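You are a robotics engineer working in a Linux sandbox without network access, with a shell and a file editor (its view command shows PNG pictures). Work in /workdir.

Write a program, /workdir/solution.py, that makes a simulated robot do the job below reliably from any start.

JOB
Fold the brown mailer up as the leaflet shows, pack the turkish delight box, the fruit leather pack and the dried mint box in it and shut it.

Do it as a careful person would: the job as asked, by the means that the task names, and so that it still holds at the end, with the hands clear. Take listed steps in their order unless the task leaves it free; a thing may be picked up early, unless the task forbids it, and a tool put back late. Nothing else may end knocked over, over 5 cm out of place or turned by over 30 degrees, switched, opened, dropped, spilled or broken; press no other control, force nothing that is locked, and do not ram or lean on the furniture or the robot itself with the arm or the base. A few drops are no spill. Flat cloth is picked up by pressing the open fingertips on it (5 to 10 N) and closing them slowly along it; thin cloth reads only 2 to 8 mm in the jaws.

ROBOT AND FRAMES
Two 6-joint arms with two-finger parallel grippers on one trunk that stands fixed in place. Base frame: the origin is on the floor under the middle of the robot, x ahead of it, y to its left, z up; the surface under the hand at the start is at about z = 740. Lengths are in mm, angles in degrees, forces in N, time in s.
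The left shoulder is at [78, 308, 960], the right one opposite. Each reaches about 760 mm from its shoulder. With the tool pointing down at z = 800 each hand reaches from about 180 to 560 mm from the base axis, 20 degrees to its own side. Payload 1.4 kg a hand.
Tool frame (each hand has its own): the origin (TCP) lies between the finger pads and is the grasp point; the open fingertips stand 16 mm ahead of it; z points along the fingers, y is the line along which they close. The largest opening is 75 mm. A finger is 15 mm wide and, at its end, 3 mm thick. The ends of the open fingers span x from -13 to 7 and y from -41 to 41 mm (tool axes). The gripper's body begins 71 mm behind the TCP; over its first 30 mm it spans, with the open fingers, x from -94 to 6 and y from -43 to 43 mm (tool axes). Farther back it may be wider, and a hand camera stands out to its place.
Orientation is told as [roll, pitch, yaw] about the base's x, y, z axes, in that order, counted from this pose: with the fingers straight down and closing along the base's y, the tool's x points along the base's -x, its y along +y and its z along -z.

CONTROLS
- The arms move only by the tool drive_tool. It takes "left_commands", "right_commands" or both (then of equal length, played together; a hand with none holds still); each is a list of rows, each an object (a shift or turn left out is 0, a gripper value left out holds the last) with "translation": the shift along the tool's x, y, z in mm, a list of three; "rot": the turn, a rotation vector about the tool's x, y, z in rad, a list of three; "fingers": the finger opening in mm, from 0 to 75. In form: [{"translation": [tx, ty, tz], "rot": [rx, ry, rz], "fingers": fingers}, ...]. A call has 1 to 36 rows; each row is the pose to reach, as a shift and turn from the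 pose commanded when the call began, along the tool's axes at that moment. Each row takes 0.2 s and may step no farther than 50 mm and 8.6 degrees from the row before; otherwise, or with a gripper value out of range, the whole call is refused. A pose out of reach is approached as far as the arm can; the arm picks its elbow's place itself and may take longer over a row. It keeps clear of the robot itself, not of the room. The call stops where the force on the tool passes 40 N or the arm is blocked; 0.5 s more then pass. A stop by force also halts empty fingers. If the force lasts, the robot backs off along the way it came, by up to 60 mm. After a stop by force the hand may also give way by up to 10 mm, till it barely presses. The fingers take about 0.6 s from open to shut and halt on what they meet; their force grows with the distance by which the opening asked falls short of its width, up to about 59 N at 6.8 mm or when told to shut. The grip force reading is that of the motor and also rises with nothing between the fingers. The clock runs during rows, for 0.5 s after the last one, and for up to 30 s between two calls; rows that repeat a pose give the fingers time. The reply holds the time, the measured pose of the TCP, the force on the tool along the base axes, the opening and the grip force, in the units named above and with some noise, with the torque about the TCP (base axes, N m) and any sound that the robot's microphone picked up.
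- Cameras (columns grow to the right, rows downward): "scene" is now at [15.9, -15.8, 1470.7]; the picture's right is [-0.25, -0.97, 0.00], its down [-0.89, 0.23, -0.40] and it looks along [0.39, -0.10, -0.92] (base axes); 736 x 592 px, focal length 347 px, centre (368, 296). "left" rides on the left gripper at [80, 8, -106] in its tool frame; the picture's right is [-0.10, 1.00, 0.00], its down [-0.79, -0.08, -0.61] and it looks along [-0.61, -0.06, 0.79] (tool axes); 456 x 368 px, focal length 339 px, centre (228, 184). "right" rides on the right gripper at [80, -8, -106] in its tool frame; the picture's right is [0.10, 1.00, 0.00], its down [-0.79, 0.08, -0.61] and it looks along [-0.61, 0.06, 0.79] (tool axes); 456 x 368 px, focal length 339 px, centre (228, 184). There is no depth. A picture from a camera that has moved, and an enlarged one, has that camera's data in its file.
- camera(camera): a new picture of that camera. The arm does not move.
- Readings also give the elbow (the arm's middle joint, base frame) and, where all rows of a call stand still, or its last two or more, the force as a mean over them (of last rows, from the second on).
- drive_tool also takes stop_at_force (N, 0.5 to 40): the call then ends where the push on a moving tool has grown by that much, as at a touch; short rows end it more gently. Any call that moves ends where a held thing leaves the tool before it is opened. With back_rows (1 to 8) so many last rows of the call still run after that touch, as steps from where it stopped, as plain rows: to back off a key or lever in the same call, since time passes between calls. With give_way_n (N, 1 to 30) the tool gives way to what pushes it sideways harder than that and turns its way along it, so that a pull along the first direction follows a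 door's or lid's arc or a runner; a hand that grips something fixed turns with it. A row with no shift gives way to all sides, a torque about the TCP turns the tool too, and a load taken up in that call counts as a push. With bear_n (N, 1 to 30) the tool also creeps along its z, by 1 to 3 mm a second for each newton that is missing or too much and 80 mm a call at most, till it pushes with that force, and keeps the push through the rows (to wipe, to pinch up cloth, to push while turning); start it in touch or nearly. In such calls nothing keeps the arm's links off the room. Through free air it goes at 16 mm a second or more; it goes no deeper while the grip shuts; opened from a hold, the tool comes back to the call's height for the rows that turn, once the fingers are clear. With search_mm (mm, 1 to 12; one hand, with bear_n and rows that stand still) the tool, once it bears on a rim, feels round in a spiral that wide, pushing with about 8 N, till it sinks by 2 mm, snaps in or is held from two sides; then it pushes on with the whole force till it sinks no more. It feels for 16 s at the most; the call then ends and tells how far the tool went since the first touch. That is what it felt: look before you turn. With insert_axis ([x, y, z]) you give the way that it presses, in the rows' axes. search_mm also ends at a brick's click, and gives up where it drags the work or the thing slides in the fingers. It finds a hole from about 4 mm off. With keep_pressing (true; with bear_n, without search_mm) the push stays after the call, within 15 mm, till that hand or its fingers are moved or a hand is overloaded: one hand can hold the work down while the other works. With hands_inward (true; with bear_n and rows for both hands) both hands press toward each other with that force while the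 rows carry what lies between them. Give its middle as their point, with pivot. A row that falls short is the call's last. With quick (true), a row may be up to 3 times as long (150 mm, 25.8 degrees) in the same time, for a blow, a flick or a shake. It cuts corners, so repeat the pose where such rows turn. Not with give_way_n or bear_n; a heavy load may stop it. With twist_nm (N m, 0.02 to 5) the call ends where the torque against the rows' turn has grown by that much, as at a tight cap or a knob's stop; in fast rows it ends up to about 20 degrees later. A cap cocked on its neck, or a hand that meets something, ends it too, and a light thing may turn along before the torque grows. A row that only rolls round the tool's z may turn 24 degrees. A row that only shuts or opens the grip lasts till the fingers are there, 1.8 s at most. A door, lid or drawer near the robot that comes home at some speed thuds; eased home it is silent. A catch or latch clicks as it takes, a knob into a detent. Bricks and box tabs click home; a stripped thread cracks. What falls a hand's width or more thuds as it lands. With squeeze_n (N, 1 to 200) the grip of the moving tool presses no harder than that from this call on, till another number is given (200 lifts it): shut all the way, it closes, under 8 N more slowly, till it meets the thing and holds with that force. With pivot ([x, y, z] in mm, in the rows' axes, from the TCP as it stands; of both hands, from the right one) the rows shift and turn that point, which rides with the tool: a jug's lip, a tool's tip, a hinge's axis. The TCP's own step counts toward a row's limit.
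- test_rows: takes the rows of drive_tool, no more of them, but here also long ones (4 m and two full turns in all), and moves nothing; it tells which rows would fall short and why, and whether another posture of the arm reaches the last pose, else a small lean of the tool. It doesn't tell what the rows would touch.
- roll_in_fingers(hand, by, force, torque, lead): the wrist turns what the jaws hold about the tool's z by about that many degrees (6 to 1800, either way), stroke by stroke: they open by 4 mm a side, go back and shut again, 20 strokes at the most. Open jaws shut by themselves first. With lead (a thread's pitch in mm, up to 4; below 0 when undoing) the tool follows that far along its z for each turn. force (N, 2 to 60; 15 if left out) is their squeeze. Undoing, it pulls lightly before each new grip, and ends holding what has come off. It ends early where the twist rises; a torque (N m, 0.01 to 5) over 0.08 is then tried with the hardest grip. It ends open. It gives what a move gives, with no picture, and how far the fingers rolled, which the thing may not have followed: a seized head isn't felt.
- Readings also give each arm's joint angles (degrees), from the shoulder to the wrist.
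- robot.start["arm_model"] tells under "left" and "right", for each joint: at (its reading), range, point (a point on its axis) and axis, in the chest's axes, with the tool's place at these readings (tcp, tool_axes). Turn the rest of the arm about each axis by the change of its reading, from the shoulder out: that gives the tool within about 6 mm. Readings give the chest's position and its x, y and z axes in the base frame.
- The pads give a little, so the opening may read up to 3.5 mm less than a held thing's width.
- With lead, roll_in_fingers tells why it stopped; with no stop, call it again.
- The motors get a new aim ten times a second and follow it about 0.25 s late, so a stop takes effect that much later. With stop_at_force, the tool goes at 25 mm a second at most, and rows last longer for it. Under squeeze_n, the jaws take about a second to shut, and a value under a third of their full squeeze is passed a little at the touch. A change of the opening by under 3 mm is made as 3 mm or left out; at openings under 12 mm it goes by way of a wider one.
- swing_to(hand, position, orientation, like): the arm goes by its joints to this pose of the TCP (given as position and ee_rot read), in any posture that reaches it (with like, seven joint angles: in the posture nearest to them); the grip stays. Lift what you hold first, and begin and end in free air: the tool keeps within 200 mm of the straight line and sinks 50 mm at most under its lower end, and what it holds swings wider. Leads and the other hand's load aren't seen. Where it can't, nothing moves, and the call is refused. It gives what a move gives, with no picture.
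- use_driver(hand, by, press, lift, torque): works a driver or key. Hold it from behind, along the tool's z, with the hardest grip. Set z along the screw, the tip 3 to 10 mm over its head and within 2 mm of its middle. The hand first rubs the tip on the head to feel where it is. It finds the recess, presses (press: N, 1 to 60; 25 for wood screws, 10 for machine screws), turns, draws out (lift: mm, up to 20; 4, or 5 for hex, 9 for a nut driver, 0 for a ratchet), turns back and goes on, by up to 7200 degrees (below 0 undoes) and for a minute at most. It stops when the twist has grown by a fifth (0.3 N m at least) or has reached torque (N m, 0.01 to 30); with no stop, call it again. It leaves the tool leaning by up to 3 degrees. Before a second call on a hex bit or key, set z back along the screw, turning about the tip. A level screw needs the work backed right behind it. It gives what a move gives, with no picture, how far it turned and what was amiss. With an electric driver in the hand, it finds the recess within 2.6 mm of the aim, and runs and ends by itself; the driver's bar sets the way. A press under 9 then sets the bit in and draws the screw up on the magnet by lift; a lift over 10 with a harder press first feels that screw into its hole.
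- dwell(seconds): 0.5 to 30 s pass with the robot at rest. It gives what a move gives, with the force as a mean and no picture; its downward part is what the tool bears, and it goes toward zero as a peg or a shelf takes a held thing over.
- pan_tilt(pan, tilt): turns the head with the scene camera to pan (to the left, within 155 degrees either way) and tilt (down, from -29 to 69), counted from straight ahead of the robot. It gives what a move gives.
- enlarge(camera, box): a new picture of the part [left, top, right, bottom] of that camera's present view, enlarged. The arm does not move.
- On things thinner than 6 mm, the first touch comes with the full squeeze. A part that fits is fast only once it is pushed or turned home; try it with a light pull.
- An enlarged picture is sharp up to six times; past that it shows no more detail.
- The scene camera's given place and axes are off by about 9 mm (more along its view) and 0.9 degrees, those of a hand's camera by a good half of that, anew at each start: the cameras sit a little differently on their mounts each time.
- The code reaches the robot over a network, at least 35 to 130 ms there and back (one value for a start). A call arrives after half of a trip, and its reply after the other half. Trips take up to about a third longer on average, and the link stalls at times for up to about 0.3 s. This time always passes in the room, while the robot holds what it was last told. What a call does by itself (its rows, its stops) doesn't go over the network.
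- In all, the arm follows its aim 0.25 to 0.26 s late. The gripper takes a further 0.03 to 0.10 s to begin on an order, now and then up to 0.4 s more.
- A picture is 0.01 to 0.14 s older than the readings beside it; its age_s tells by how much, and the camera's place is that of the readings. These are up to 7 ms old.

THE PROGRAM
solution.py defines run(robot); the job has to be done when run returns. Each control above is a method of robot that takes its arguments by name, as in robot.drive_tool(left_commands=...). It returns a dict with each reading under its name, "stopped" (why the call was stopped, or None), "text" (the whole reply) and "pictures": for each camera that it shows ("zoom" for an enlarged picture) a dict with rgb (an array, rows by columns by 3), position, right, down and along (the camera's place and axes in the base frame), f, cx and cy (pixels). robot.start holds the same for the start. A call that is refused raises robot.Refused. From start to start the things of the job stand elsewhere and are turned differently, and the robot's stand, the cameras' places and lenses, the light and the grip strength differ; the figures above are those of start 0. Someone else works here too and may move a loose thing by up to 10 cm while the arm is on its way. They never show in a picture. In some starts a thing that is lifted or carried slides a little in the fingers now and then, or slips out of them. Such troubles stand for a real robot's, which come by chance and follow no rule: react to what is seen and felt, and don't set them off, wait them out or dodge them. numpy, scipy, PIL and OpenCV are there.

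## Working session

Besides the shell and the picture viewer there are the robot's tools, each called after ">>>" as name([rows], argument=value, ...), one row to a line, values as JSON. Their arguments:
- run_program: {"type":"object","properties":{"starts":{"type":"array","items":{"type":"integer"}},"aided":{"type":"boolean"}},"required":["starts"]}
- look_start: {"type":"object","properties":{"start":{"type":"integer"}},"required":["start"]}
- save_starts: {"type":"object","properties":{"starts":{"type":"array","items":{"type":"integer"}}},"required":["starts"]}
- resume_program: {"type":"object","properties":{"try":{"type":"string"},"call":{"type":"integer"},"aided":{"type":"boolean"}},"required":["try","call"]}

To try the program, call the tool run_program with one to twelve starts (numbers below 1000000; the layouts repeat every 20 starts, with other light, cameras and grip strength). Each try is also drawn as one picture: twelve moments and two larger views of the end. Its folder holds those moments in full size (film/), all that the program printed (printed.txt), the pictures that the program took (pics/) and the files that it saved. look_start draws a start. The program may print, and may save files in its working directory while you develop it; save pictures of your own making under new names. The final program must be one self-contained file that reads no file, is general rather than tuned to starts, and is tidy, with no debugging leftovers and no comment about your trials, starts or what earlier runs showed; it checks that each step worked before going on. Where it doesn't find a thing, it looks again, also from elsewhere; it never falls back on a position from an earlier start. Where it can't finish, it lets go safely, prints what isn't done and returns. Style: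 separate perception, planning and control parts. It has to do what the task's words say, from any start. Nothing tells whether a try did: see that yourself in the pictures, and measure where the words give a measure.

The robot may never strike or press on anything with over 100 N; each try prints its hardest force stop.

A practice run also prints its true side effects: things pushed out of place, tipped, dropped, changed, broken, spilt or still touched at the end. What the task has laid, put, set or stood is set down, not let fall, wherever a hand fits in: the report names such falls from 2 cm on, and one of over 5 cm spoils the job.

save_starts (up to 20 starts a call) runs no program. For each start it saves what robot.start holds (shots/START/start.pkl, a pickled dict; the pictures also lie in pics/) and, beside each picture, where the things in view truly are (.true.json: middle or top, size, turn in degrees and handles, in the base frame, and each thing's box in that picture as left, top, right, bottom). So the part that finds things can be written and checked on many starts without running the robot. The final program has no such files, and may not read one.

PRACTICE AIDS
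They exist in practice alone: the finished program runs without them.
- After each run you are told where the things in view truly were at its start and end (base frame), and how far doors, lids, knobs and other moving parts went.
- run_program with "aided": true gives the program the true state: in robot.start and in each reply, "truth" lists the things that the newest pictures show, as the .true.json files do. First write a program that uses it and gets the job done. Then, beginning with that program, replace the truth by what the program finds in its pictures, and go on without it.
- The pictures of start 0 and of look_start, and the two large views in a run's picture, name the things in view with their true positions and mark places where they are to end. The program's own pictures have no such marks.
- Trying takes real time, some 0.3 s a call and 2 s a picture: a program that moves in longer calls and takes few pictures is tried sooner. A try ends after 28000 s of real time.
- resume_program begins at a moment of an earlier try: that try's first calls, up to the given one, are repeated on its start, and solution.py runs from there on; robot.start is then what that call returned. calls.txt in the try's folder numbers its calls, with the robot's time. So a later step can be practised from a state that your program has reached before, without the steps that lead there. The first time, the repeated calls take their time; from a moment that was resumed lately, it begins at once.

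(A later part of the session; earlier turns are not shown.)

View /workdir/tmp/a.png

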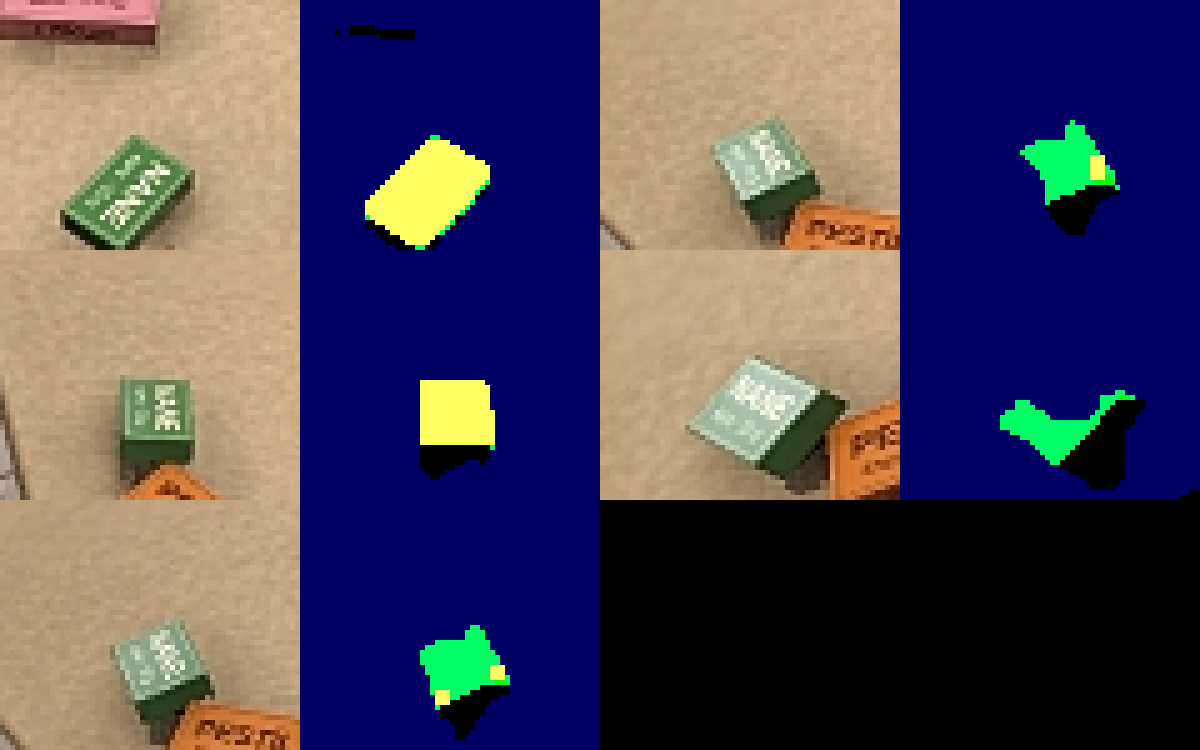

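```bash
cd /workdir; cmp solution.py tmp/solution_141.py && echo same; ls; ls runs | tail -15; wc -l src/*
```

```text
same
__pycache__
dev
mk.sh
pics
runs
shots
solution.py
src
start0
tmp
z.sh
140_start216
140_start217
140_start219
141_start221
141_start223
141_start225
141_start226
141_start228
141_start229
141_start230
141_start233
141_start235
141_start237
141_start238
141_start239
    91 src/a_geometry.py
   106 src/b_mailer.py
   244 src/c_control.py
   555 src/d_perception.py
   396 src/e_planning.py
   750 src/f_job.py
  2142 total
```

```bash
cd /workdir; grep -n "^def \|^class \|    def " src/d_perception.py src/e_planning.py src/f_job.py; cat tmp/m1.py
```

```text
src/d_perception.py:15:def block(item, pose, floor=TABLE):
src/d_perception.py:21:def cells(points):
src/d_perception.py:26:def covered(outlines):
src/d_perception.py:34:def distance_to(area):
src/d_perception.py:39:def sample(image, pixels):
src/d_perception.py:46:class View:
src/d_perception.py:49:    def __init__(self, picture):
src/d_perception.py:72:    def blurred(self, blur):
src/d_perception.py:82:    def moved(self, rot, shift, pivot=np.zeros(3)):
src/d_perception.py:88:    def project(self, points):
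src/d_perception.py:92:    def ray(self, pixels):
src/d_perception.py:96:    def at_height(self, pixels, z):
src/d_perception.py:100:    def from_above(self, image):
src/d_perception.py:105:def tinted(view, item):
src/d_perception.py:114:def seen_inside(view, box, item, side=86):
src/d_perception.py:120:def share_inside(view, box, item, side=86):
src/d_perception.py:125:def find_item(view, item, floor=TABLE):
src/d_perception.py:132:    def coverage(pose):
src/d_perception.py:158:def place_in_box(view, box, item, floor):
src/d_perception.py:166:def lid_ajar(view, box):
src/d_perception.py:168:    def light(rows):
src/d_perception.py:173:def _rims(spacing=5):
src/d_perception.py:191:def find_blank(view):
src/d_perception.py:208:class Table:
src/d_perception.py:211:    def __init__(self, view, known):
src/d_perception.py:229:    def inside(self, points):
src/d_perception.py:233:    def free(self, points):
src/d_perception.py:238:class Outline:
src/d_perception.py:243:    def __init__(self, view, box, doubt=()):
src/d_perception.py:260:        def card_depth(px):
src/d_perception.py:275:    def pixels(self, view, box):
src/d_perception.py:280:    def strength(self, view, pixels, blur, stretch=(0,)):
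src/d_perception.py:292:    def shares(self, pixels):
src/d_perception.py:298:    def offsets(self, view, pixels, reach):
src/d_perception.py:314:def agreement(view, box):
src/d_perception.py:322:def linearised(scene, x, which, doubt=()):
src/d_perception.py:330:def search(scene, x, spans, blur, doubt=()):
src/d_perception.py:346:def polish(scene, x, prior, spread, reaches, doubt=()):
src/d_perception.py:364:def fingertips(bright):
src/d_perception.py:377:def locate_camera(view, box, span):
src/d_perception.py:379:    def scene(x):
src/d_perception.py:386:def follow(view, box, panels, span):
src/d_perception.py:390:    def scene(x):
src/d_perception.py:393:    def placed(doubt):
src/d_perception.py:397:    def merit(x, doubt=()):
src/d_perception.py:416:def support(view, box, doubt=()):
src/d_perception.py:425:class Eyes:
src/d_perception.py:428:    def __init__(self, robot, arms):
src/d_perception.py:439:    def turn_head(self, pan, tilt=66):
src/d_perception.py:444:    def _from_head(self, picture):
src/d_perception.py:448:    def close_up(self, middle, reach):
src/d_perception.py:456:    def blank(self):
src/d_perception.py:470:    def level_head(self, box):
src/d_perception.py:474:        def scene(x):
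src/d_perception.py:484:    def mailer(self, box, panels, rivals=(), loose=False):
src/d_perception.py:506:    def item(self, item):
src/d_perception.py:518:    def _note_fingers(self, hand, view):
src/d_perception.py:528:    def _hand_camera(self, hand, linkage, mount_turn, joints):
src/d_perception.py:533:    def from_hand(self, hand):
src/d_perception.py:540:    def sight_blank(self, hand, box):
src/d_perception.py:547:        def misfit(x):
src/e_planning.py:17:class Grasp(namedtuple('Grasp', 'hand panel point slant flip')):
src/e_planning.py:20:    def way(self, box, grip=0, down=0., back=0.):
src/e_planning.py:25:    def outward(self, box):
src/e_planning.py:29:def grasp_for(hand, purpose):
src/e_planning.py:44:def parked(linkage):
src/e_planning.py:48:def upright(box, hand, out=0., back=0.):
src/e_planning.py:53:def stand_by(box, hand):
src/e_planning.py:57:def hull(way):
src/e_planning.py:61:def lever_way(box, hand, place, finger, rock, grip, force=(0, 0, 0), both=False):
src/e_planning.py:68:def pin_way(box, hand, place, lean, height=0., down=0.):
src/e_planning.py:74:def lift_ways(grasp, box):
src/e_planning.py:81:    def way(angle, depth, gap, off=0., radial=0., square=0.):
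src/e_planning.py:90:def scoop_ways(grasp, box, bent, depth, gap, clear):
src/e_planning.py:101:    def way(finger, grip, force=(0, 0, 0)):
src/e_planning.py:109:def side_bent(box, hand, outer, inner):
src/e_planning.py:114:def inward(box, hand, angle):
src/e_planning.py:119:def roll_ways(box, hand):
src/e_planning.py:126:    def way(finger, lean, back, grip, force):
src/e_planning.py:130:    def outer_finger(height, v, lean, back, grip, push, down):
src/e_planning.py:133:    def inner_finger(rise, bend, lean, back, grip, push=0., out=0., above=0.):
src/e_planning.py:146:def palm_way(linkage, tip, rot, grip, press):
src/e_planning.py:151:def wing_way(box, hand, out, front, rear, along=178, push=0.):
src/e_planning.py:158:def corner_way(box, hand, lid, flap, wider=0., lift=0., squeezed=False):
src/e_planning.py:177:def lid_way(box, hand, lid, back, grip, press=0., lift=0.):
src/e_planning.py:185:def footprint(box):
src/e_planning.py:189:def room_for(table, box):
src/e_planning.py:194:def work_places(table):
src/e_planning.py:198:    def best(poses, front, flat):
src/e_planning.py:199:        def merit(box):
src/e_planning.py:207:def busy_area(table, blank, places):
src/e_planning.py:215:def reachable(linkage, table, way, margin=6):
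src/e_planning.py:220:def without(poses, item):
src/e_planning.py:224:def hand_for(pose):
src/e_planning.py:228:def item_way(pose, lean, height=0., grip=75, down=0.):
src/e_planning.py:234:def clearance(box, way):
src/e_planning.py:242:def item_grasp(linkage, table, pose, leans, box=None):
src/e_planning.py:244:    def is_free(way):
src/e_planning.py:252:def finger_room(item, pose, others):
src/e_planning.py:259:def resting_places(linkage, table, busy, others, item):
src/e_planning.py:281:def next_aside(linkages, table, busy, items, in_the_way):
src/e_planning.py:283:    def places_for(item, poses):
src/e_planning.py:286:    def rank(option):
src/e_planning.py:299:def pressing(linkage, place, down=0., drag=np.zeros(3)):
src/e_planning.py:306:def pull_ways(linkage, table, item, pose, others, leans, box=None):
src/e_planning.py:315:    def way(shift, height=0., force=np.zeros(3)):
src/e_planning.py:318:    def is_free(shift):
src/e_planning.py:323:    def merit(pull):
src/e_planning.py:337:def packing_way(box, hand, lean, place, grip=0, back=12):
src/e_planning.py:342:def drag_route(table, box, goal):
src/e_planning.py:349:def drag_plan(linkages, table, box, goal):
src/e_planning.py:353:    def awkwardness(hand, place):
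src/e_planning.py:361:    def cost(hand, spot, states):
src/e_planning.py:376:def sighting_ways(linkage, table, box, count=9):
src/f_job.py:8:class Job:
src/f_job.py:11:    def __init__(self, robot):
src/f_job.py:17:    def steps(self):
src/f_job.py:34:    def attempt(self, step):
src/f_job.py:49:    def look(self, *panels, span=24, otherwise=()):
src/f_job.py:55:    def expect(self, name, low, high=180):
src/f_job.py:59:    def travel(self, hand, *ways, **options):
src/f_job.py:64:    def approach(self, hand, ways):
src/f_job.py:74:    def withdraw(self, *hands):
src/f_job.py:85:    def park(self, *hands):
src/f_job.py:88:    def release(self, hand, gap=26, off=None):
src/f_job.py:93:    def let_go(self, hand):
src/f_job.py:103:    def clear_hands(self):
src/f_job.py:115:    def pinches(self, hand):
src/f_job.py:118:    def check_pinch(self, hand):
src/f_job.py:122:    def pinch(self, grasp, bend=None, down=3, gap=34, from_edge=False):
src/f_job.py:126:        def astride(box, distance):
src/f_job.py:141:    def carry(self, grasp, bend, down, count=6):
src/f_job.py:147:    def steady(self, down=8, against=np.zeros(3)):
src/f_job.py:151:    def hold(self, hand, place):
src/f_job.py:164:    def drag(self, grasp, place):
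src/f_job.py:172:    def unhold(self):
src/f_job.py:179:    def pin(self, hand, place, lean, down, tipped=False):
src/f_job.py:188:    def unpin(self):
src/f_job.py:195:    def tow(self, place):
src/f_job.py:204:    def scoop_in_air(self, grasp, bend, height):
src/f_job.py:224:    def others(self, item):
src/f_job.py:227:    def take(self, hand, item, leans, box):
src/f_job.py:253:    def grip(self, hand, item, pose, lean):
src/f_job.py:264:    def holds(self, hand, item):
src/f_job.py:267:    def check_held(self, hand, item):
src/f_job.py:271:    def set_down(self, hand, item, way, via=()):
src/f_job.py:283:    def holding(self, hand, item, leans, box=None):
src/f_job.py:297:    def survey(self):
src/f_job.py:305:    def clear_table(self):
src/f_job.py:323:    def pack(self, item):
src/f_job.py:351:    def lay_in(self, hand, item, place):
src/f_job.py:354:        def way(u, v, z, grip=0):
src/f_job.py:366:    def reseat(self, hand, item, lying, place, gap, leans):
src/f_job.py:368:        def way(at, height, grip=gap, lean=leans[0]):
src/f_job.py:386:    def slide_blank(self, tolerance=22):
src/f_job.py:394:            def ways(box, height, down=0.):
src/f_job.py:406:    def calibrate(self):
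src/f_job.py:421:    def lever_front_wall(self, hand):
src/f_job.py:429:        def outer_finger():
src/f_job.py:433:        def pressed(rock, grip, both=False):
src/f_job.py:449:    def lift_front_wall(self, grasp):
src/f_job.py:453:        def pinned(ways, **options):
src/f_job.py:468:    def overfold(self, grasp):
src/f_job.py:472:        def height():
src/f_job.py:486:    def fold_front_wall(self):
src/f_job.py:509:    def fold_front_ear(self, hand):
src/f_job.py:521:    def fold_back_ear(self, hand):
src/f_job.py:533:    def crease_side(self, hand):
src/f_job.py:543:        def lead(*stages):
src/f_job.py:559:    def raise_back_wall(self, hand, again):
src/f_job.py:586:    def press_home(self, hand, squeezed, clicks):
src/f_job.py:601:    def roll_side(self, hand, clicks):
src/f_job.py:615:    def lock_side(self, hand):
src/f_job.py:654:    def fold_wing(self, hand):
src/f_job.py:683:    def fold_flap(self, hand):
src/f_job.py:704:    def tuck_flap(self, hand):
src/f_job.py:719:    def shut_lid(self, hand):
src/f_job.py:742:def run(robot):
exec(open('/workdir/dev/load.py').read())
def pic(run,n):
    j=json.load(open(f'runs/{run}/pics/{n}.json')); j['rgb']=cv2.imread(f'runs/{run}/pics/{n}.png')[:,:,::-1]; return j
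if __name__=='__main__':
  R='141_start230'; print(list(pic(R,'024_scene').keys()))
  ims=[]
  for n in ('024_scene','045_scene','051_scene','053_scene','055_scene'):
    v=View(pic(R,n)); it=ITEMS[2]; s,l=tinted(v,it); c=v.project(vec(615,305,760) if n!='024_scene' else vec(560,-10,755)).astype(int)
    w=np.s_[c[1]-25:c[1]+25,c[0]-30:c[0]+30]
    T=v.tint[w].reshape(-1,2); g=T[(T@it.tint/(it.tint@it.tint))>.5]
    print(n,find_item(v,it),s[w].sum(),l[w].sum(),np.percentile(g,[10,50,90],axis=0).round(2).tolist(), v.lit[w].mean())
    ims+= [v.rgb[w], np.dstack([s[w]*255,l[w]*255,v.lit[w]*100])]
  tile(ims,4,(300,250)); print([i.tint.tolist() for i in ITEMS])
```

```bash
cd /workdir; cat runs/141_start230/printed.txt | tail -40; ls runs/141_start230 runs/141_start230/pics | head -80
```

```text
Could not put the things aside: the dried mint box is not in view.
Could not put the things aside: the dried mint box is not in view.
Could not put the things aside: the dried mint box is not in view.
Could not put the things aside: the dried mint box is not in view.
Could not put the things aside: the dried mint box is not in view.
Not done: put the things aside; slide the blank within reach; match the hands to the camera; fold the front wall; fold the left front ear; fold the left back ear; fold the right front ear; fold the right back ear; crease the right side; raise the back wall and lock the right side; crease the left side; lock the left side; pack the turkish delight box; pack the fruit leather pack; pack the dried mint box; fold the left wing; fold the right wing; fold the tuck flap; shut the lid.
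runs/141_start230:
calls.txt
film
film.png
pics
printed.txt
solution.py

runs/141_start230/pics:
000_left.json
000_left.png
000_right.json
000_right.png
000_scene.json
000_scene.png
003_scene.json
003_scene.png
004_zoom.json
004_zoom.png
005_zoom.json
005_zoom.png
007_scene.json
007_scene.png
009_scene.json
009_scene.png
011_scene.json
011_scene.png
013_scene.json
013_scene.png
015_scene.json
015_scene.png
017_scene.json
017_scene.png
024_scene.json
024_scene.png
027_left.json
027_left.png
045_scene.json
045_scene.png
047_scene.json
047_scene.png
049_scene.json
049_scene.png
051_scene.json
051_scene.png
053_scene.json
053_scene.png
055_scene.json
055_scene.png
057_scene.json
057_scene.png
061_scene.json
061_scene.png
063_scene.json
063_scene.png
065_scene.json
065_scene.png
067_scene.json
067_scene.png
069_scene.json
069_scene.png
071_scene.json
071_scene.png
073_scene.json
073_scene.png
077_scene.json
077_scene.png
079_scene.json
079_scene.png
081_scene.json
081_scene.png
083_scene.json
083_scene.png
085_scene.json
085_scene.png
087_scene.json
087_scene.png
089_scene.json
089_scene.png
093_scene.json
```

```bash
cd /workdir; sed -n 1,165p src/d_perception.py; sed -n 205,237p src/d_perception.py; sed -n 425,540p src/d_perception.py
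```

```text
# ================================================================ perception

Item = namedtuple('Item', 'name size tint')             # the tint is counted from that of the table
ITEMS = (Item('turkish delight box', vec(100, 52, 22), vec(.28, -.26)),
         Item('fruit leather pack', vec(85, 48, 18), vec(.38, .58)),
         Item('dried mint box', vec(70, 45, 18), vec(-.35, .15)))
CELL = 4.
GRID = np.stack(np.meshgrid(np.arange(60, 900, CELL), np.arange(-660, 660, CELL), indexing='ij'), -1)
FINGER_END = vec(4.8, 0, -.3)                           # what a hand camera sees of the fingers, from the tip
FINGER_SPAN = 78.


def block(item, pose, floor=TABLE):
    """The corners of an item that lies at (x, y, yaw)."""
    corners = np.array([(x, y, z) for z in (0, 1) for x, y in ((-.5, -.5), (.5, -.5), (.5, .5), (-.5, .5))]) * item.size
    return corners @ turn(UP, pose[2]).T + (*pose[:2], floor)


def cells(points):
    """Columns and rows in a map of the table."""
    return ((np.asarray(points)[..., :2] - GRID[0, 0]) / CELL)[..., ::-1]


def covered(outlines):
    """A map of the table in which these convex outlines are filled."""
    area = np.zeros(GRID.shape[:2], np.uint8)
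    for outline in outlines:
        cv2.fillConvexPoly(area, cv2.convexHull(np.round(cells(outline)).astype(np.int32)), 1)
    return area > 0


def distance_to(area):
    """For each cell of a map, how far it lies from the area."""
    return cv2.distanceTransform((~area).astype(np.uint8), cv2.DIST_L2, 5) * CELL


def sample(image, pixels):
    pixels = np.asarray(pixels, np.float32)
    flat = pixels.reshape(-1, pixels.shape[-2], 2)
    found = cv2.remap(image, flat, None, cv2.INTER_LINEAR, borderMode=cv2.BORDER_REPLICATE)
    return found.reshape(pixels.shape[:-1] + image.shape[2:])


class View:
    """A picture and the camera that took it."""

    def __init__(self, picture):
        self.rgb = np.asarray(picture['rgb'], np.float32)
        self.place = np.array(picture['position'], float)
        self.axes = Rotation.from_matrix(np.column_stack([picture[k] for k in ('right', 'down', 'along')])).as_matrix()
        self.f, self.centre = picture['f'], vec(picture['cx'], picture['cy']) - .5
        self.light = np.log(self.rgb.mean(2) + 12)
        smooth = np.log(cv2.GaussianBlur(self.rgb, (0, 0), 1.5) + 3)
        warmth, greenness = smooth[..., 0] - smooth[..., 2], smooth[..., 1] - (smooth[..., 0] + smooth[..., 2]) / 2
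        tan = (warmth > .25) & (np.abs(greenness - .05) < .08) & (self.light > 4.5)
        if not tan.any():
            tan[:] = True
        dark = self.light < np.median(self.light[tan]) - .8
        grey = warmth < np.percentile(warmth[tan], 30) + np.where(dark, .15, -.22)
        colour, table = np.log(cv2.GaussianBlur(self.rgb, (0, 0), .8) + 8), tan & (self.light >= np.median(self.light[tan]))
        tint = -np.diff(colour, axis=2)
        self.tint = tint - np.median(tint[table], 0)
        self.lit = (colour - np.median(colour[table], 0)).max(2) > -.75
        self.robot = cv2.morphologyEx(grey.astype(np.uint8), cv2.MORPH_OPEN, np.ones((5, 5)))
        vivid = cv2.morphologyEx((self.lit & (np.linalg.norm(self.tint, axis=2) > .33)).astype(np.uint8), cv2.MORPH_OPEN, np.ones((3, 3)))
        hidden = self.robot | cv2.dilate(vivid, np.ones((1 + int(self.f / 60),) * 2))
        self.clear = cv2.distanceTransform(np.pad(1 - hidden, 1), cv2.DIST_L2, 3)[1:-1, 1:-1]
        self._blurred = {}

    def blurred(self, blur):
        """The light and its slope, in which the soft borders of shadows count little, and the robot and coloured things not at all."""
        if blur not in self._blurred:
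            light = cv2.GaussianBlur(self.light, (0, 0), blur)
            sharp = light - cv2.GaussianBlur(self.light, (0, 0), 2.5 * blur)
            slope = np.dstack([cv2.Sobel(sharp, cv2.CV_32F, 1, 0), cv2.Sobel(sharp, cv2.CV_32F, 0, 1)]) * (blur / 5)
            slope[self.clear < 2 * blur] = 0
            self._blurred[blur] = light, slope
        return self._blurred[blur]

    def moved(self, rot, shift, pivot=np.zeros(3)):
        """The same picture from a camera that is turned about a pivot and then shifted."""
        view = copy.copy(self)
        view.place, view.axes = rot @ (self.place - pivot) + pivot + shift, rot @ self.axes
        return view

    def project(self, points):
        local = (np.asarray(points) - self.place) @ self.axes
        return self.centre + self.f * local[..., :2] / np.maximum(local[..., 2:], 1)

    def ray(self, pixels):
        flat = (np.asarray(pixels, float) - self.centre) / self.f
        return np.concatenate([flat, np.ones_like(flat[..., :1])], -1) @ self.axes.T

    def at_height(self, pixels, z):
        ray = self.ray(pixels)
        return self.place + ray * ((z - self.place[2]) / np.minimum(ray[..., 2:], -1e-3))

    def from_above(self, image):
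        """An image of this view's size, laid out as a map of the table."""
        return sample(image, self.project(np.dstack([GRID, np.full(GRID.shape[:2], TABLE)])))


def tinted(view, item):
    """The pixels that surely have an item's colour, and those that likely have."""
    strength = view.tint @ item.tint / (item.tint @ item.tint)
    stray = np.abs(view.tint @ (item.tint[::-1] * [1, -1])) / (item.tint @ item.tint)
    sure, likely = (cv2.morphologyEx(((strength > .5) & (stray < limit) & view.lit).astype(np.uint8), cv2.MORPH_CLOSE, np.ones((5, 5)))
                    for limit in (.15 + .2 * strength, .3 + .5 * strength))
    return cv2.morphologyEx(sure, cv2.MORPH_OPEN, np.ones((3, 3))), likely


def seen_inside(view, box, item, side=86):
    """The pixels of an item's colour in the opening of the box, taken to reach so far to either side."""
    opening = view.project([box.at(u, v, 66) for u, v in ((-side, -53), (side, -53), (side, 53), (-side, 53))])
    return np.argwhere(cv2.fillConvexPoly(np.zeros(view.light.shape, np.uint8), np.round(opening).astype(np.int32), 1) & tinted(view, item)[0])[:, ::-1]


def share_inside(view, box, item, side=86):
    """How much of an item is seen there: about 1 if it lies flat on top."""
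    return len(seen_inside(view, box, item, side)) / cv2.contourArea(view.project(block(item, box.pose)[4:]).astype(np.float32))


def find_item(view, item, floor=TABLE):
    """The (x, y, yaw) of an item, from the patch of its colour; None if it is not in view."""
    sure, likely = tinted(view, item)
    _, labels, stats, _ = cv2.connectedComponentsWithStats(sure)
    evidence = np.where(likely, 1., np.where(view.robot, 0., -1.))
    sums = np.pad(evidence.cumsum(1), ((0, 0), (1, 0)))

    def coverage(pose):
        """Coloured less other pixels within the item's silhouette, and the size of that."""
        hull = cv2.convexHull(view.project(block(item, pose, floor)).astype(np.float32))[:, 0]
        rows = np.arange(max(0, np.ceil(hull[:, 1].min())), min(len(sums) - 1, hull[:, 1].max())).astype(int)
        a, b = hull, np.roll(hull, -1, 0)
        share = (rows[:, None] - a[:, 1]) / (b[:, 1] - a[:, 1] + 1e-6)
        cuts = np.where((share >= -1e-3) & (share <= 1.001), a[:, 0] + share * (b[:, 0] - a[:, 0]), np.nan)
        ends = np.clip(np.column_stack([np.nanmin(cuts, 1), np.nanmax(cuts, 1)]) + .5, 0, sums.shape[1] - 1.001)
        whole, part = ends.astype(int), ends % 1
        totals = sums[rows[:, None], whole] * (1 - part) + sums[rows[:, None], whole + 1] * part
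        return (totals[:, 1] - totals[:, 0]).sum(), cv2.contourArea(hull)
    best, found = .3, None
    for label in 1 + np.flatnonzero(stats[1:, cv2.CC_STAT_AREA] > 60):
        patch = view.at_height(np.argwhere(labels == label)[:, ::-1], floor + .7 * item.size[2])[:, :2]
        middle, extent, _ = cv2.minAreaRect(patch.astype(np.float32))
        if not 20 < max(extent) < 1.6 * item.size[0] or not 100 < middle[0] < 850 or abs(middle[1]) > 650:
            continue
        pose = max((vec(*middle, yaw) for yaw in range(0, 180, 15)), key=lambda p: coverage(p)[0])
        for stride in (8, 8, 4, 4, 2, 2, 1, 1):
            pose = max((pose + stride * vec(*d) for d in itertools.product((0, -1, 1), repeat=3)), key=lambda p: coverage(p)[0])
        score, area = coverage(pose)
        if score / area > best:
            best, found = score / area, pose
    return found


def place_in_box(view, box, item, floor):
    """The (u, v) of an item that is seen in the box and lies about so high."""
    pose = find_item(view, item, TABLE + floor) if share_inside(view, box, item) > .75 else None
    if pose is None:
        pose = view.at_height(seen_inside(view, box, item).mean(0), TABLE + floor + item.size[2] / 2)
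    return box.local((*pose[:2], TABLE))[:2]


    return Mailer(*best[1:])


class Table:
    """The even surface round the things whose outlines are known: where it ends, and where something else stands on it."""

    def __init__(self, view, known):
        colour = view.from_above(np.log(cv2.GaussianBlur(view.rgb, (0, 0), 1.2) + 12))
        slope = np.hypot(cv2.Sobel(colour, cv2.CV_32F, 1, 0), cv2.Sobel(colour, cv2.CV_32F, 0, 1)).max(2) / 8
        things = distance_to(covered(known)) < 18
        tint = view.from_above(view.tint)
        even = (slope < .025) & (np.abs(tint).max(2) < .2) & ~things
        _, labels = cv2.connectedComponents((distance_to(~even) > 6).astype(np.uint8), connectivity=4)
        parts = [labels == n for n in np.unique(labels[distance_to(things) < 30]) if n > 0]
        parts = [(np.percentile(colour[part].mean(1), 70), part) for part in parts
                 if np.count_nonzero(part) > 300 and np.abs(np.median(tint[part], 0)).max() < .07]
        if not parts:
            raise Failure('the table is not in view')
        area = np.any([part for light, part in parts if light > max(p[0] for p in parts) - .35], 0)
        top = covered([GRID[area]])
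        self._inside = distance_to(~top) - distance_to(top) + 6
        other = (distance_to((distance_to(area) < 10) | things) > 24) & (GRID[..., 0] > 480)
        self._free = distance_to(other) - distance_to(~other) - 24

    def inside(self, points):
        """How far the points lie, at the least, inside the table's edge."""
        return sample(self._inside, cells(points).reshape(-1, 2)).min()

    def free(self, points):
        """How far the points lie, at the least, from what stands at the back."""
        return sample(self._free, cells(points).reshape(-1, 2)).min()


class Eyes:
    """The three cameras, put right by what they show of the flat blank and of the fingers."""

    def __init__(self, robot, arms):
        self.robot, self.arms = robot, arms
        self.head_turn, self.head_shift = np.zeros(3), np.zeros(3)
        self.mount_turn = {hand: np.zeros(3) for hand in HANDS}
        self.backdrop = {hand: 0. for hand in HANDS}
        self.sightings = {hand: [] for hand in HANDS}
        self.head, self.mount = None, {}
        for hand in HANDS:
            if hand in robot.start['pictures'] and arms.width(hand) > 72:
                self._note_fingers(hand, View(robot.start['pictures'][hand]))

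    def turn_head(self, pan, tilt=66):
        self.robot.pan_tilt(pan=pan, tilt=tilt)
        self.head = self._from_head(self.robot.camera(camera='scene')['pictures']['scene'])
        return self.head

    def _from_head(self, picture):
        view = View(picture)
        return view.moved(spin(self.head_turn), self.head_shift, view.place)

    def close_up(self, middle, reach):
        """An enlarged picture of what lies within reach of a place."""
        half = reach * self.head.f / np.linalg.norm(middle - self.head.place) * vec(1, .8)
        size = vec(*self.head.light.shape[::-1])
        centre = np.clip(self.head.project(middle), half, size - half)
        box = np.round([*(centre - half), *(centre + half)]).astype(int).tolist()
        return self._from_head(self.robot.enlarge(camera='scene', box=box)['pictures']['zoom'])

    def blank(self):
        """Find the flat blank anywhere on the table."""
        for pan, tilt in ((0, 66), (-30, 62), (30, 62), (0, 50)):
            box = find_blank(self.turn_head(pan, tilt))
            view = self.close_up(box.at(0, 85, 0), 330)
            box = follow(view, box, {}, 12)
            if agreement(view, box) > .22:
                break
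        else:
            raise Failure('the flat mailer is not in view')
        if tilt != 66:
            self.turn_head(0)
        return box

    def level_head(self, box):
        """Correct the head camera's tilt and height by the flat blank, whose size is known."""
        view = self.close_up(box.at(0, 85, 0), 300)

        def scene(x):
            return view.moved(spin((x[3], x[4], 0)), x[5] * UP, view.place), box.put(x[:3])
        prior = vec(*box.pose, 0, 0, 0)
        x = polish(scene, search(scene, prior, (15, 15, 4, 0, 0, 0), 3), prior, (50, 50, 10, .9, .9, 12), (12, 9, 6, 4, 3, 3))[0]
        if agreement(*scene(x)) < .25:
            raise Failure('the flat mailer is not seen clearly')
        self.head_turn, self.head_shift = self.head_turn + (x[3], x[4], 0), self.head_shift + x[5] * UP
        self.head = self.head.moved(spin((x[3], x[4], 0)), x[5] * UP, self.head.place)
        return scene(x)[1]

    def mailer(self, box, panels, rivals=(), loose=False):
        """The mailer as it is now, given how it is expected and how else it might be bent. If loose, it may have been moved far."""
        standing = box.angle('back wall') > 45
        guesses = [(0, 0), (0, 0), (-20, 0), (20, 0), (0, -150), (0, 150)]
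        while guesses:
            pan, aside = guesses.pop(0)
            guess = box.put(box.pose + (0, aside, 0)) if aside else box
            if pan:
                self.turn_head(pan)
            view = self.close_up(guess.at(0, 10, 90) if standing else guess.at(0, 70, 0), 250 if standing else 300)
            if pan:
                self.turn_head(0)
            options = [follow(view, guess.bent(bend), panels, span) for span in (20, 110)[:1 + loose] for bend in ({}, *rivals)]
            found = max(options, key=lambda option: support(view, option) * (1.1 if option is options[0] else 1))
            if agreement(view, found) < .28:
                loose = True
            elif found.distance(guess) > 25 or aside:
                box, loose, guesses = box.put(found.pose), False, [(0, 0)] * bool(aside) + guesses
            else:
                return found
        raise Failure('the mailer is not seen clearly')

    def item(self, item):
        """Find an item on the table with the head camera."""
        for pan, tilt in ((0, 66), (35, 60), (-35, 60), (0, 45)):
            pose = find_item(self.turn_head(pan, tilt), item)
            if pose is not None:
                break
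        if tilt != 66:
            self.turn_head(0)
        if pose is None:
            raise Failure('the %s is not in view' % item.name)
        return pose

    def _note_fingers(self, hand, view):
        """Learn from the open fingers in a hand camera's picture how the camera sits on the hand."""
        self.backdrop[hand] = np.maximum(self.backdrop[hand], view.rgb[..., 0] - .5 * view.rgb[..., 2])
        tip, rot = self.arms.told_pose(hand)
        view = view.moved(rot.T, -tip, tip)
        rays = view.ray(fingertips(self.backdrop[hand]))
        depths = np.linalg.lstsq(np.column_stack([-rays[0], rays[1]]), vec(0, FINGER_SPAN, 0), rcond=None)[0]
        off = FINGER_END - view.place - depths @ rays / 2
        self.mount[hand] = view.place - FINGER_END + (off if np.linalg.norm(off) < 18 else 0), view.axes

    def _hand_camera(self, hand, linkage, mount_turn, joints):
        tip, rot, _ = linkage.forward(joints)
        place, axes = self.mount[hand]
        return tip + rot @ (FINGER_END + spin(mount_turn) @ place), rot @ spin(mount_turn) @ axes

    def from_hand(self, hand):
        """A picture from a hand whose fingers are wide open."""
        view = View(self.robot.camera(camera=hand)['pictures'][hand])
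        self._note_fingers(hand, view)
        view.place, view.axes = self._hand_camera(hand, self.arms.linkage[hand], self.mount_turn[hand], self.arms.joints(hand))
        return view

    def sight_blank(self, hand, box):
```

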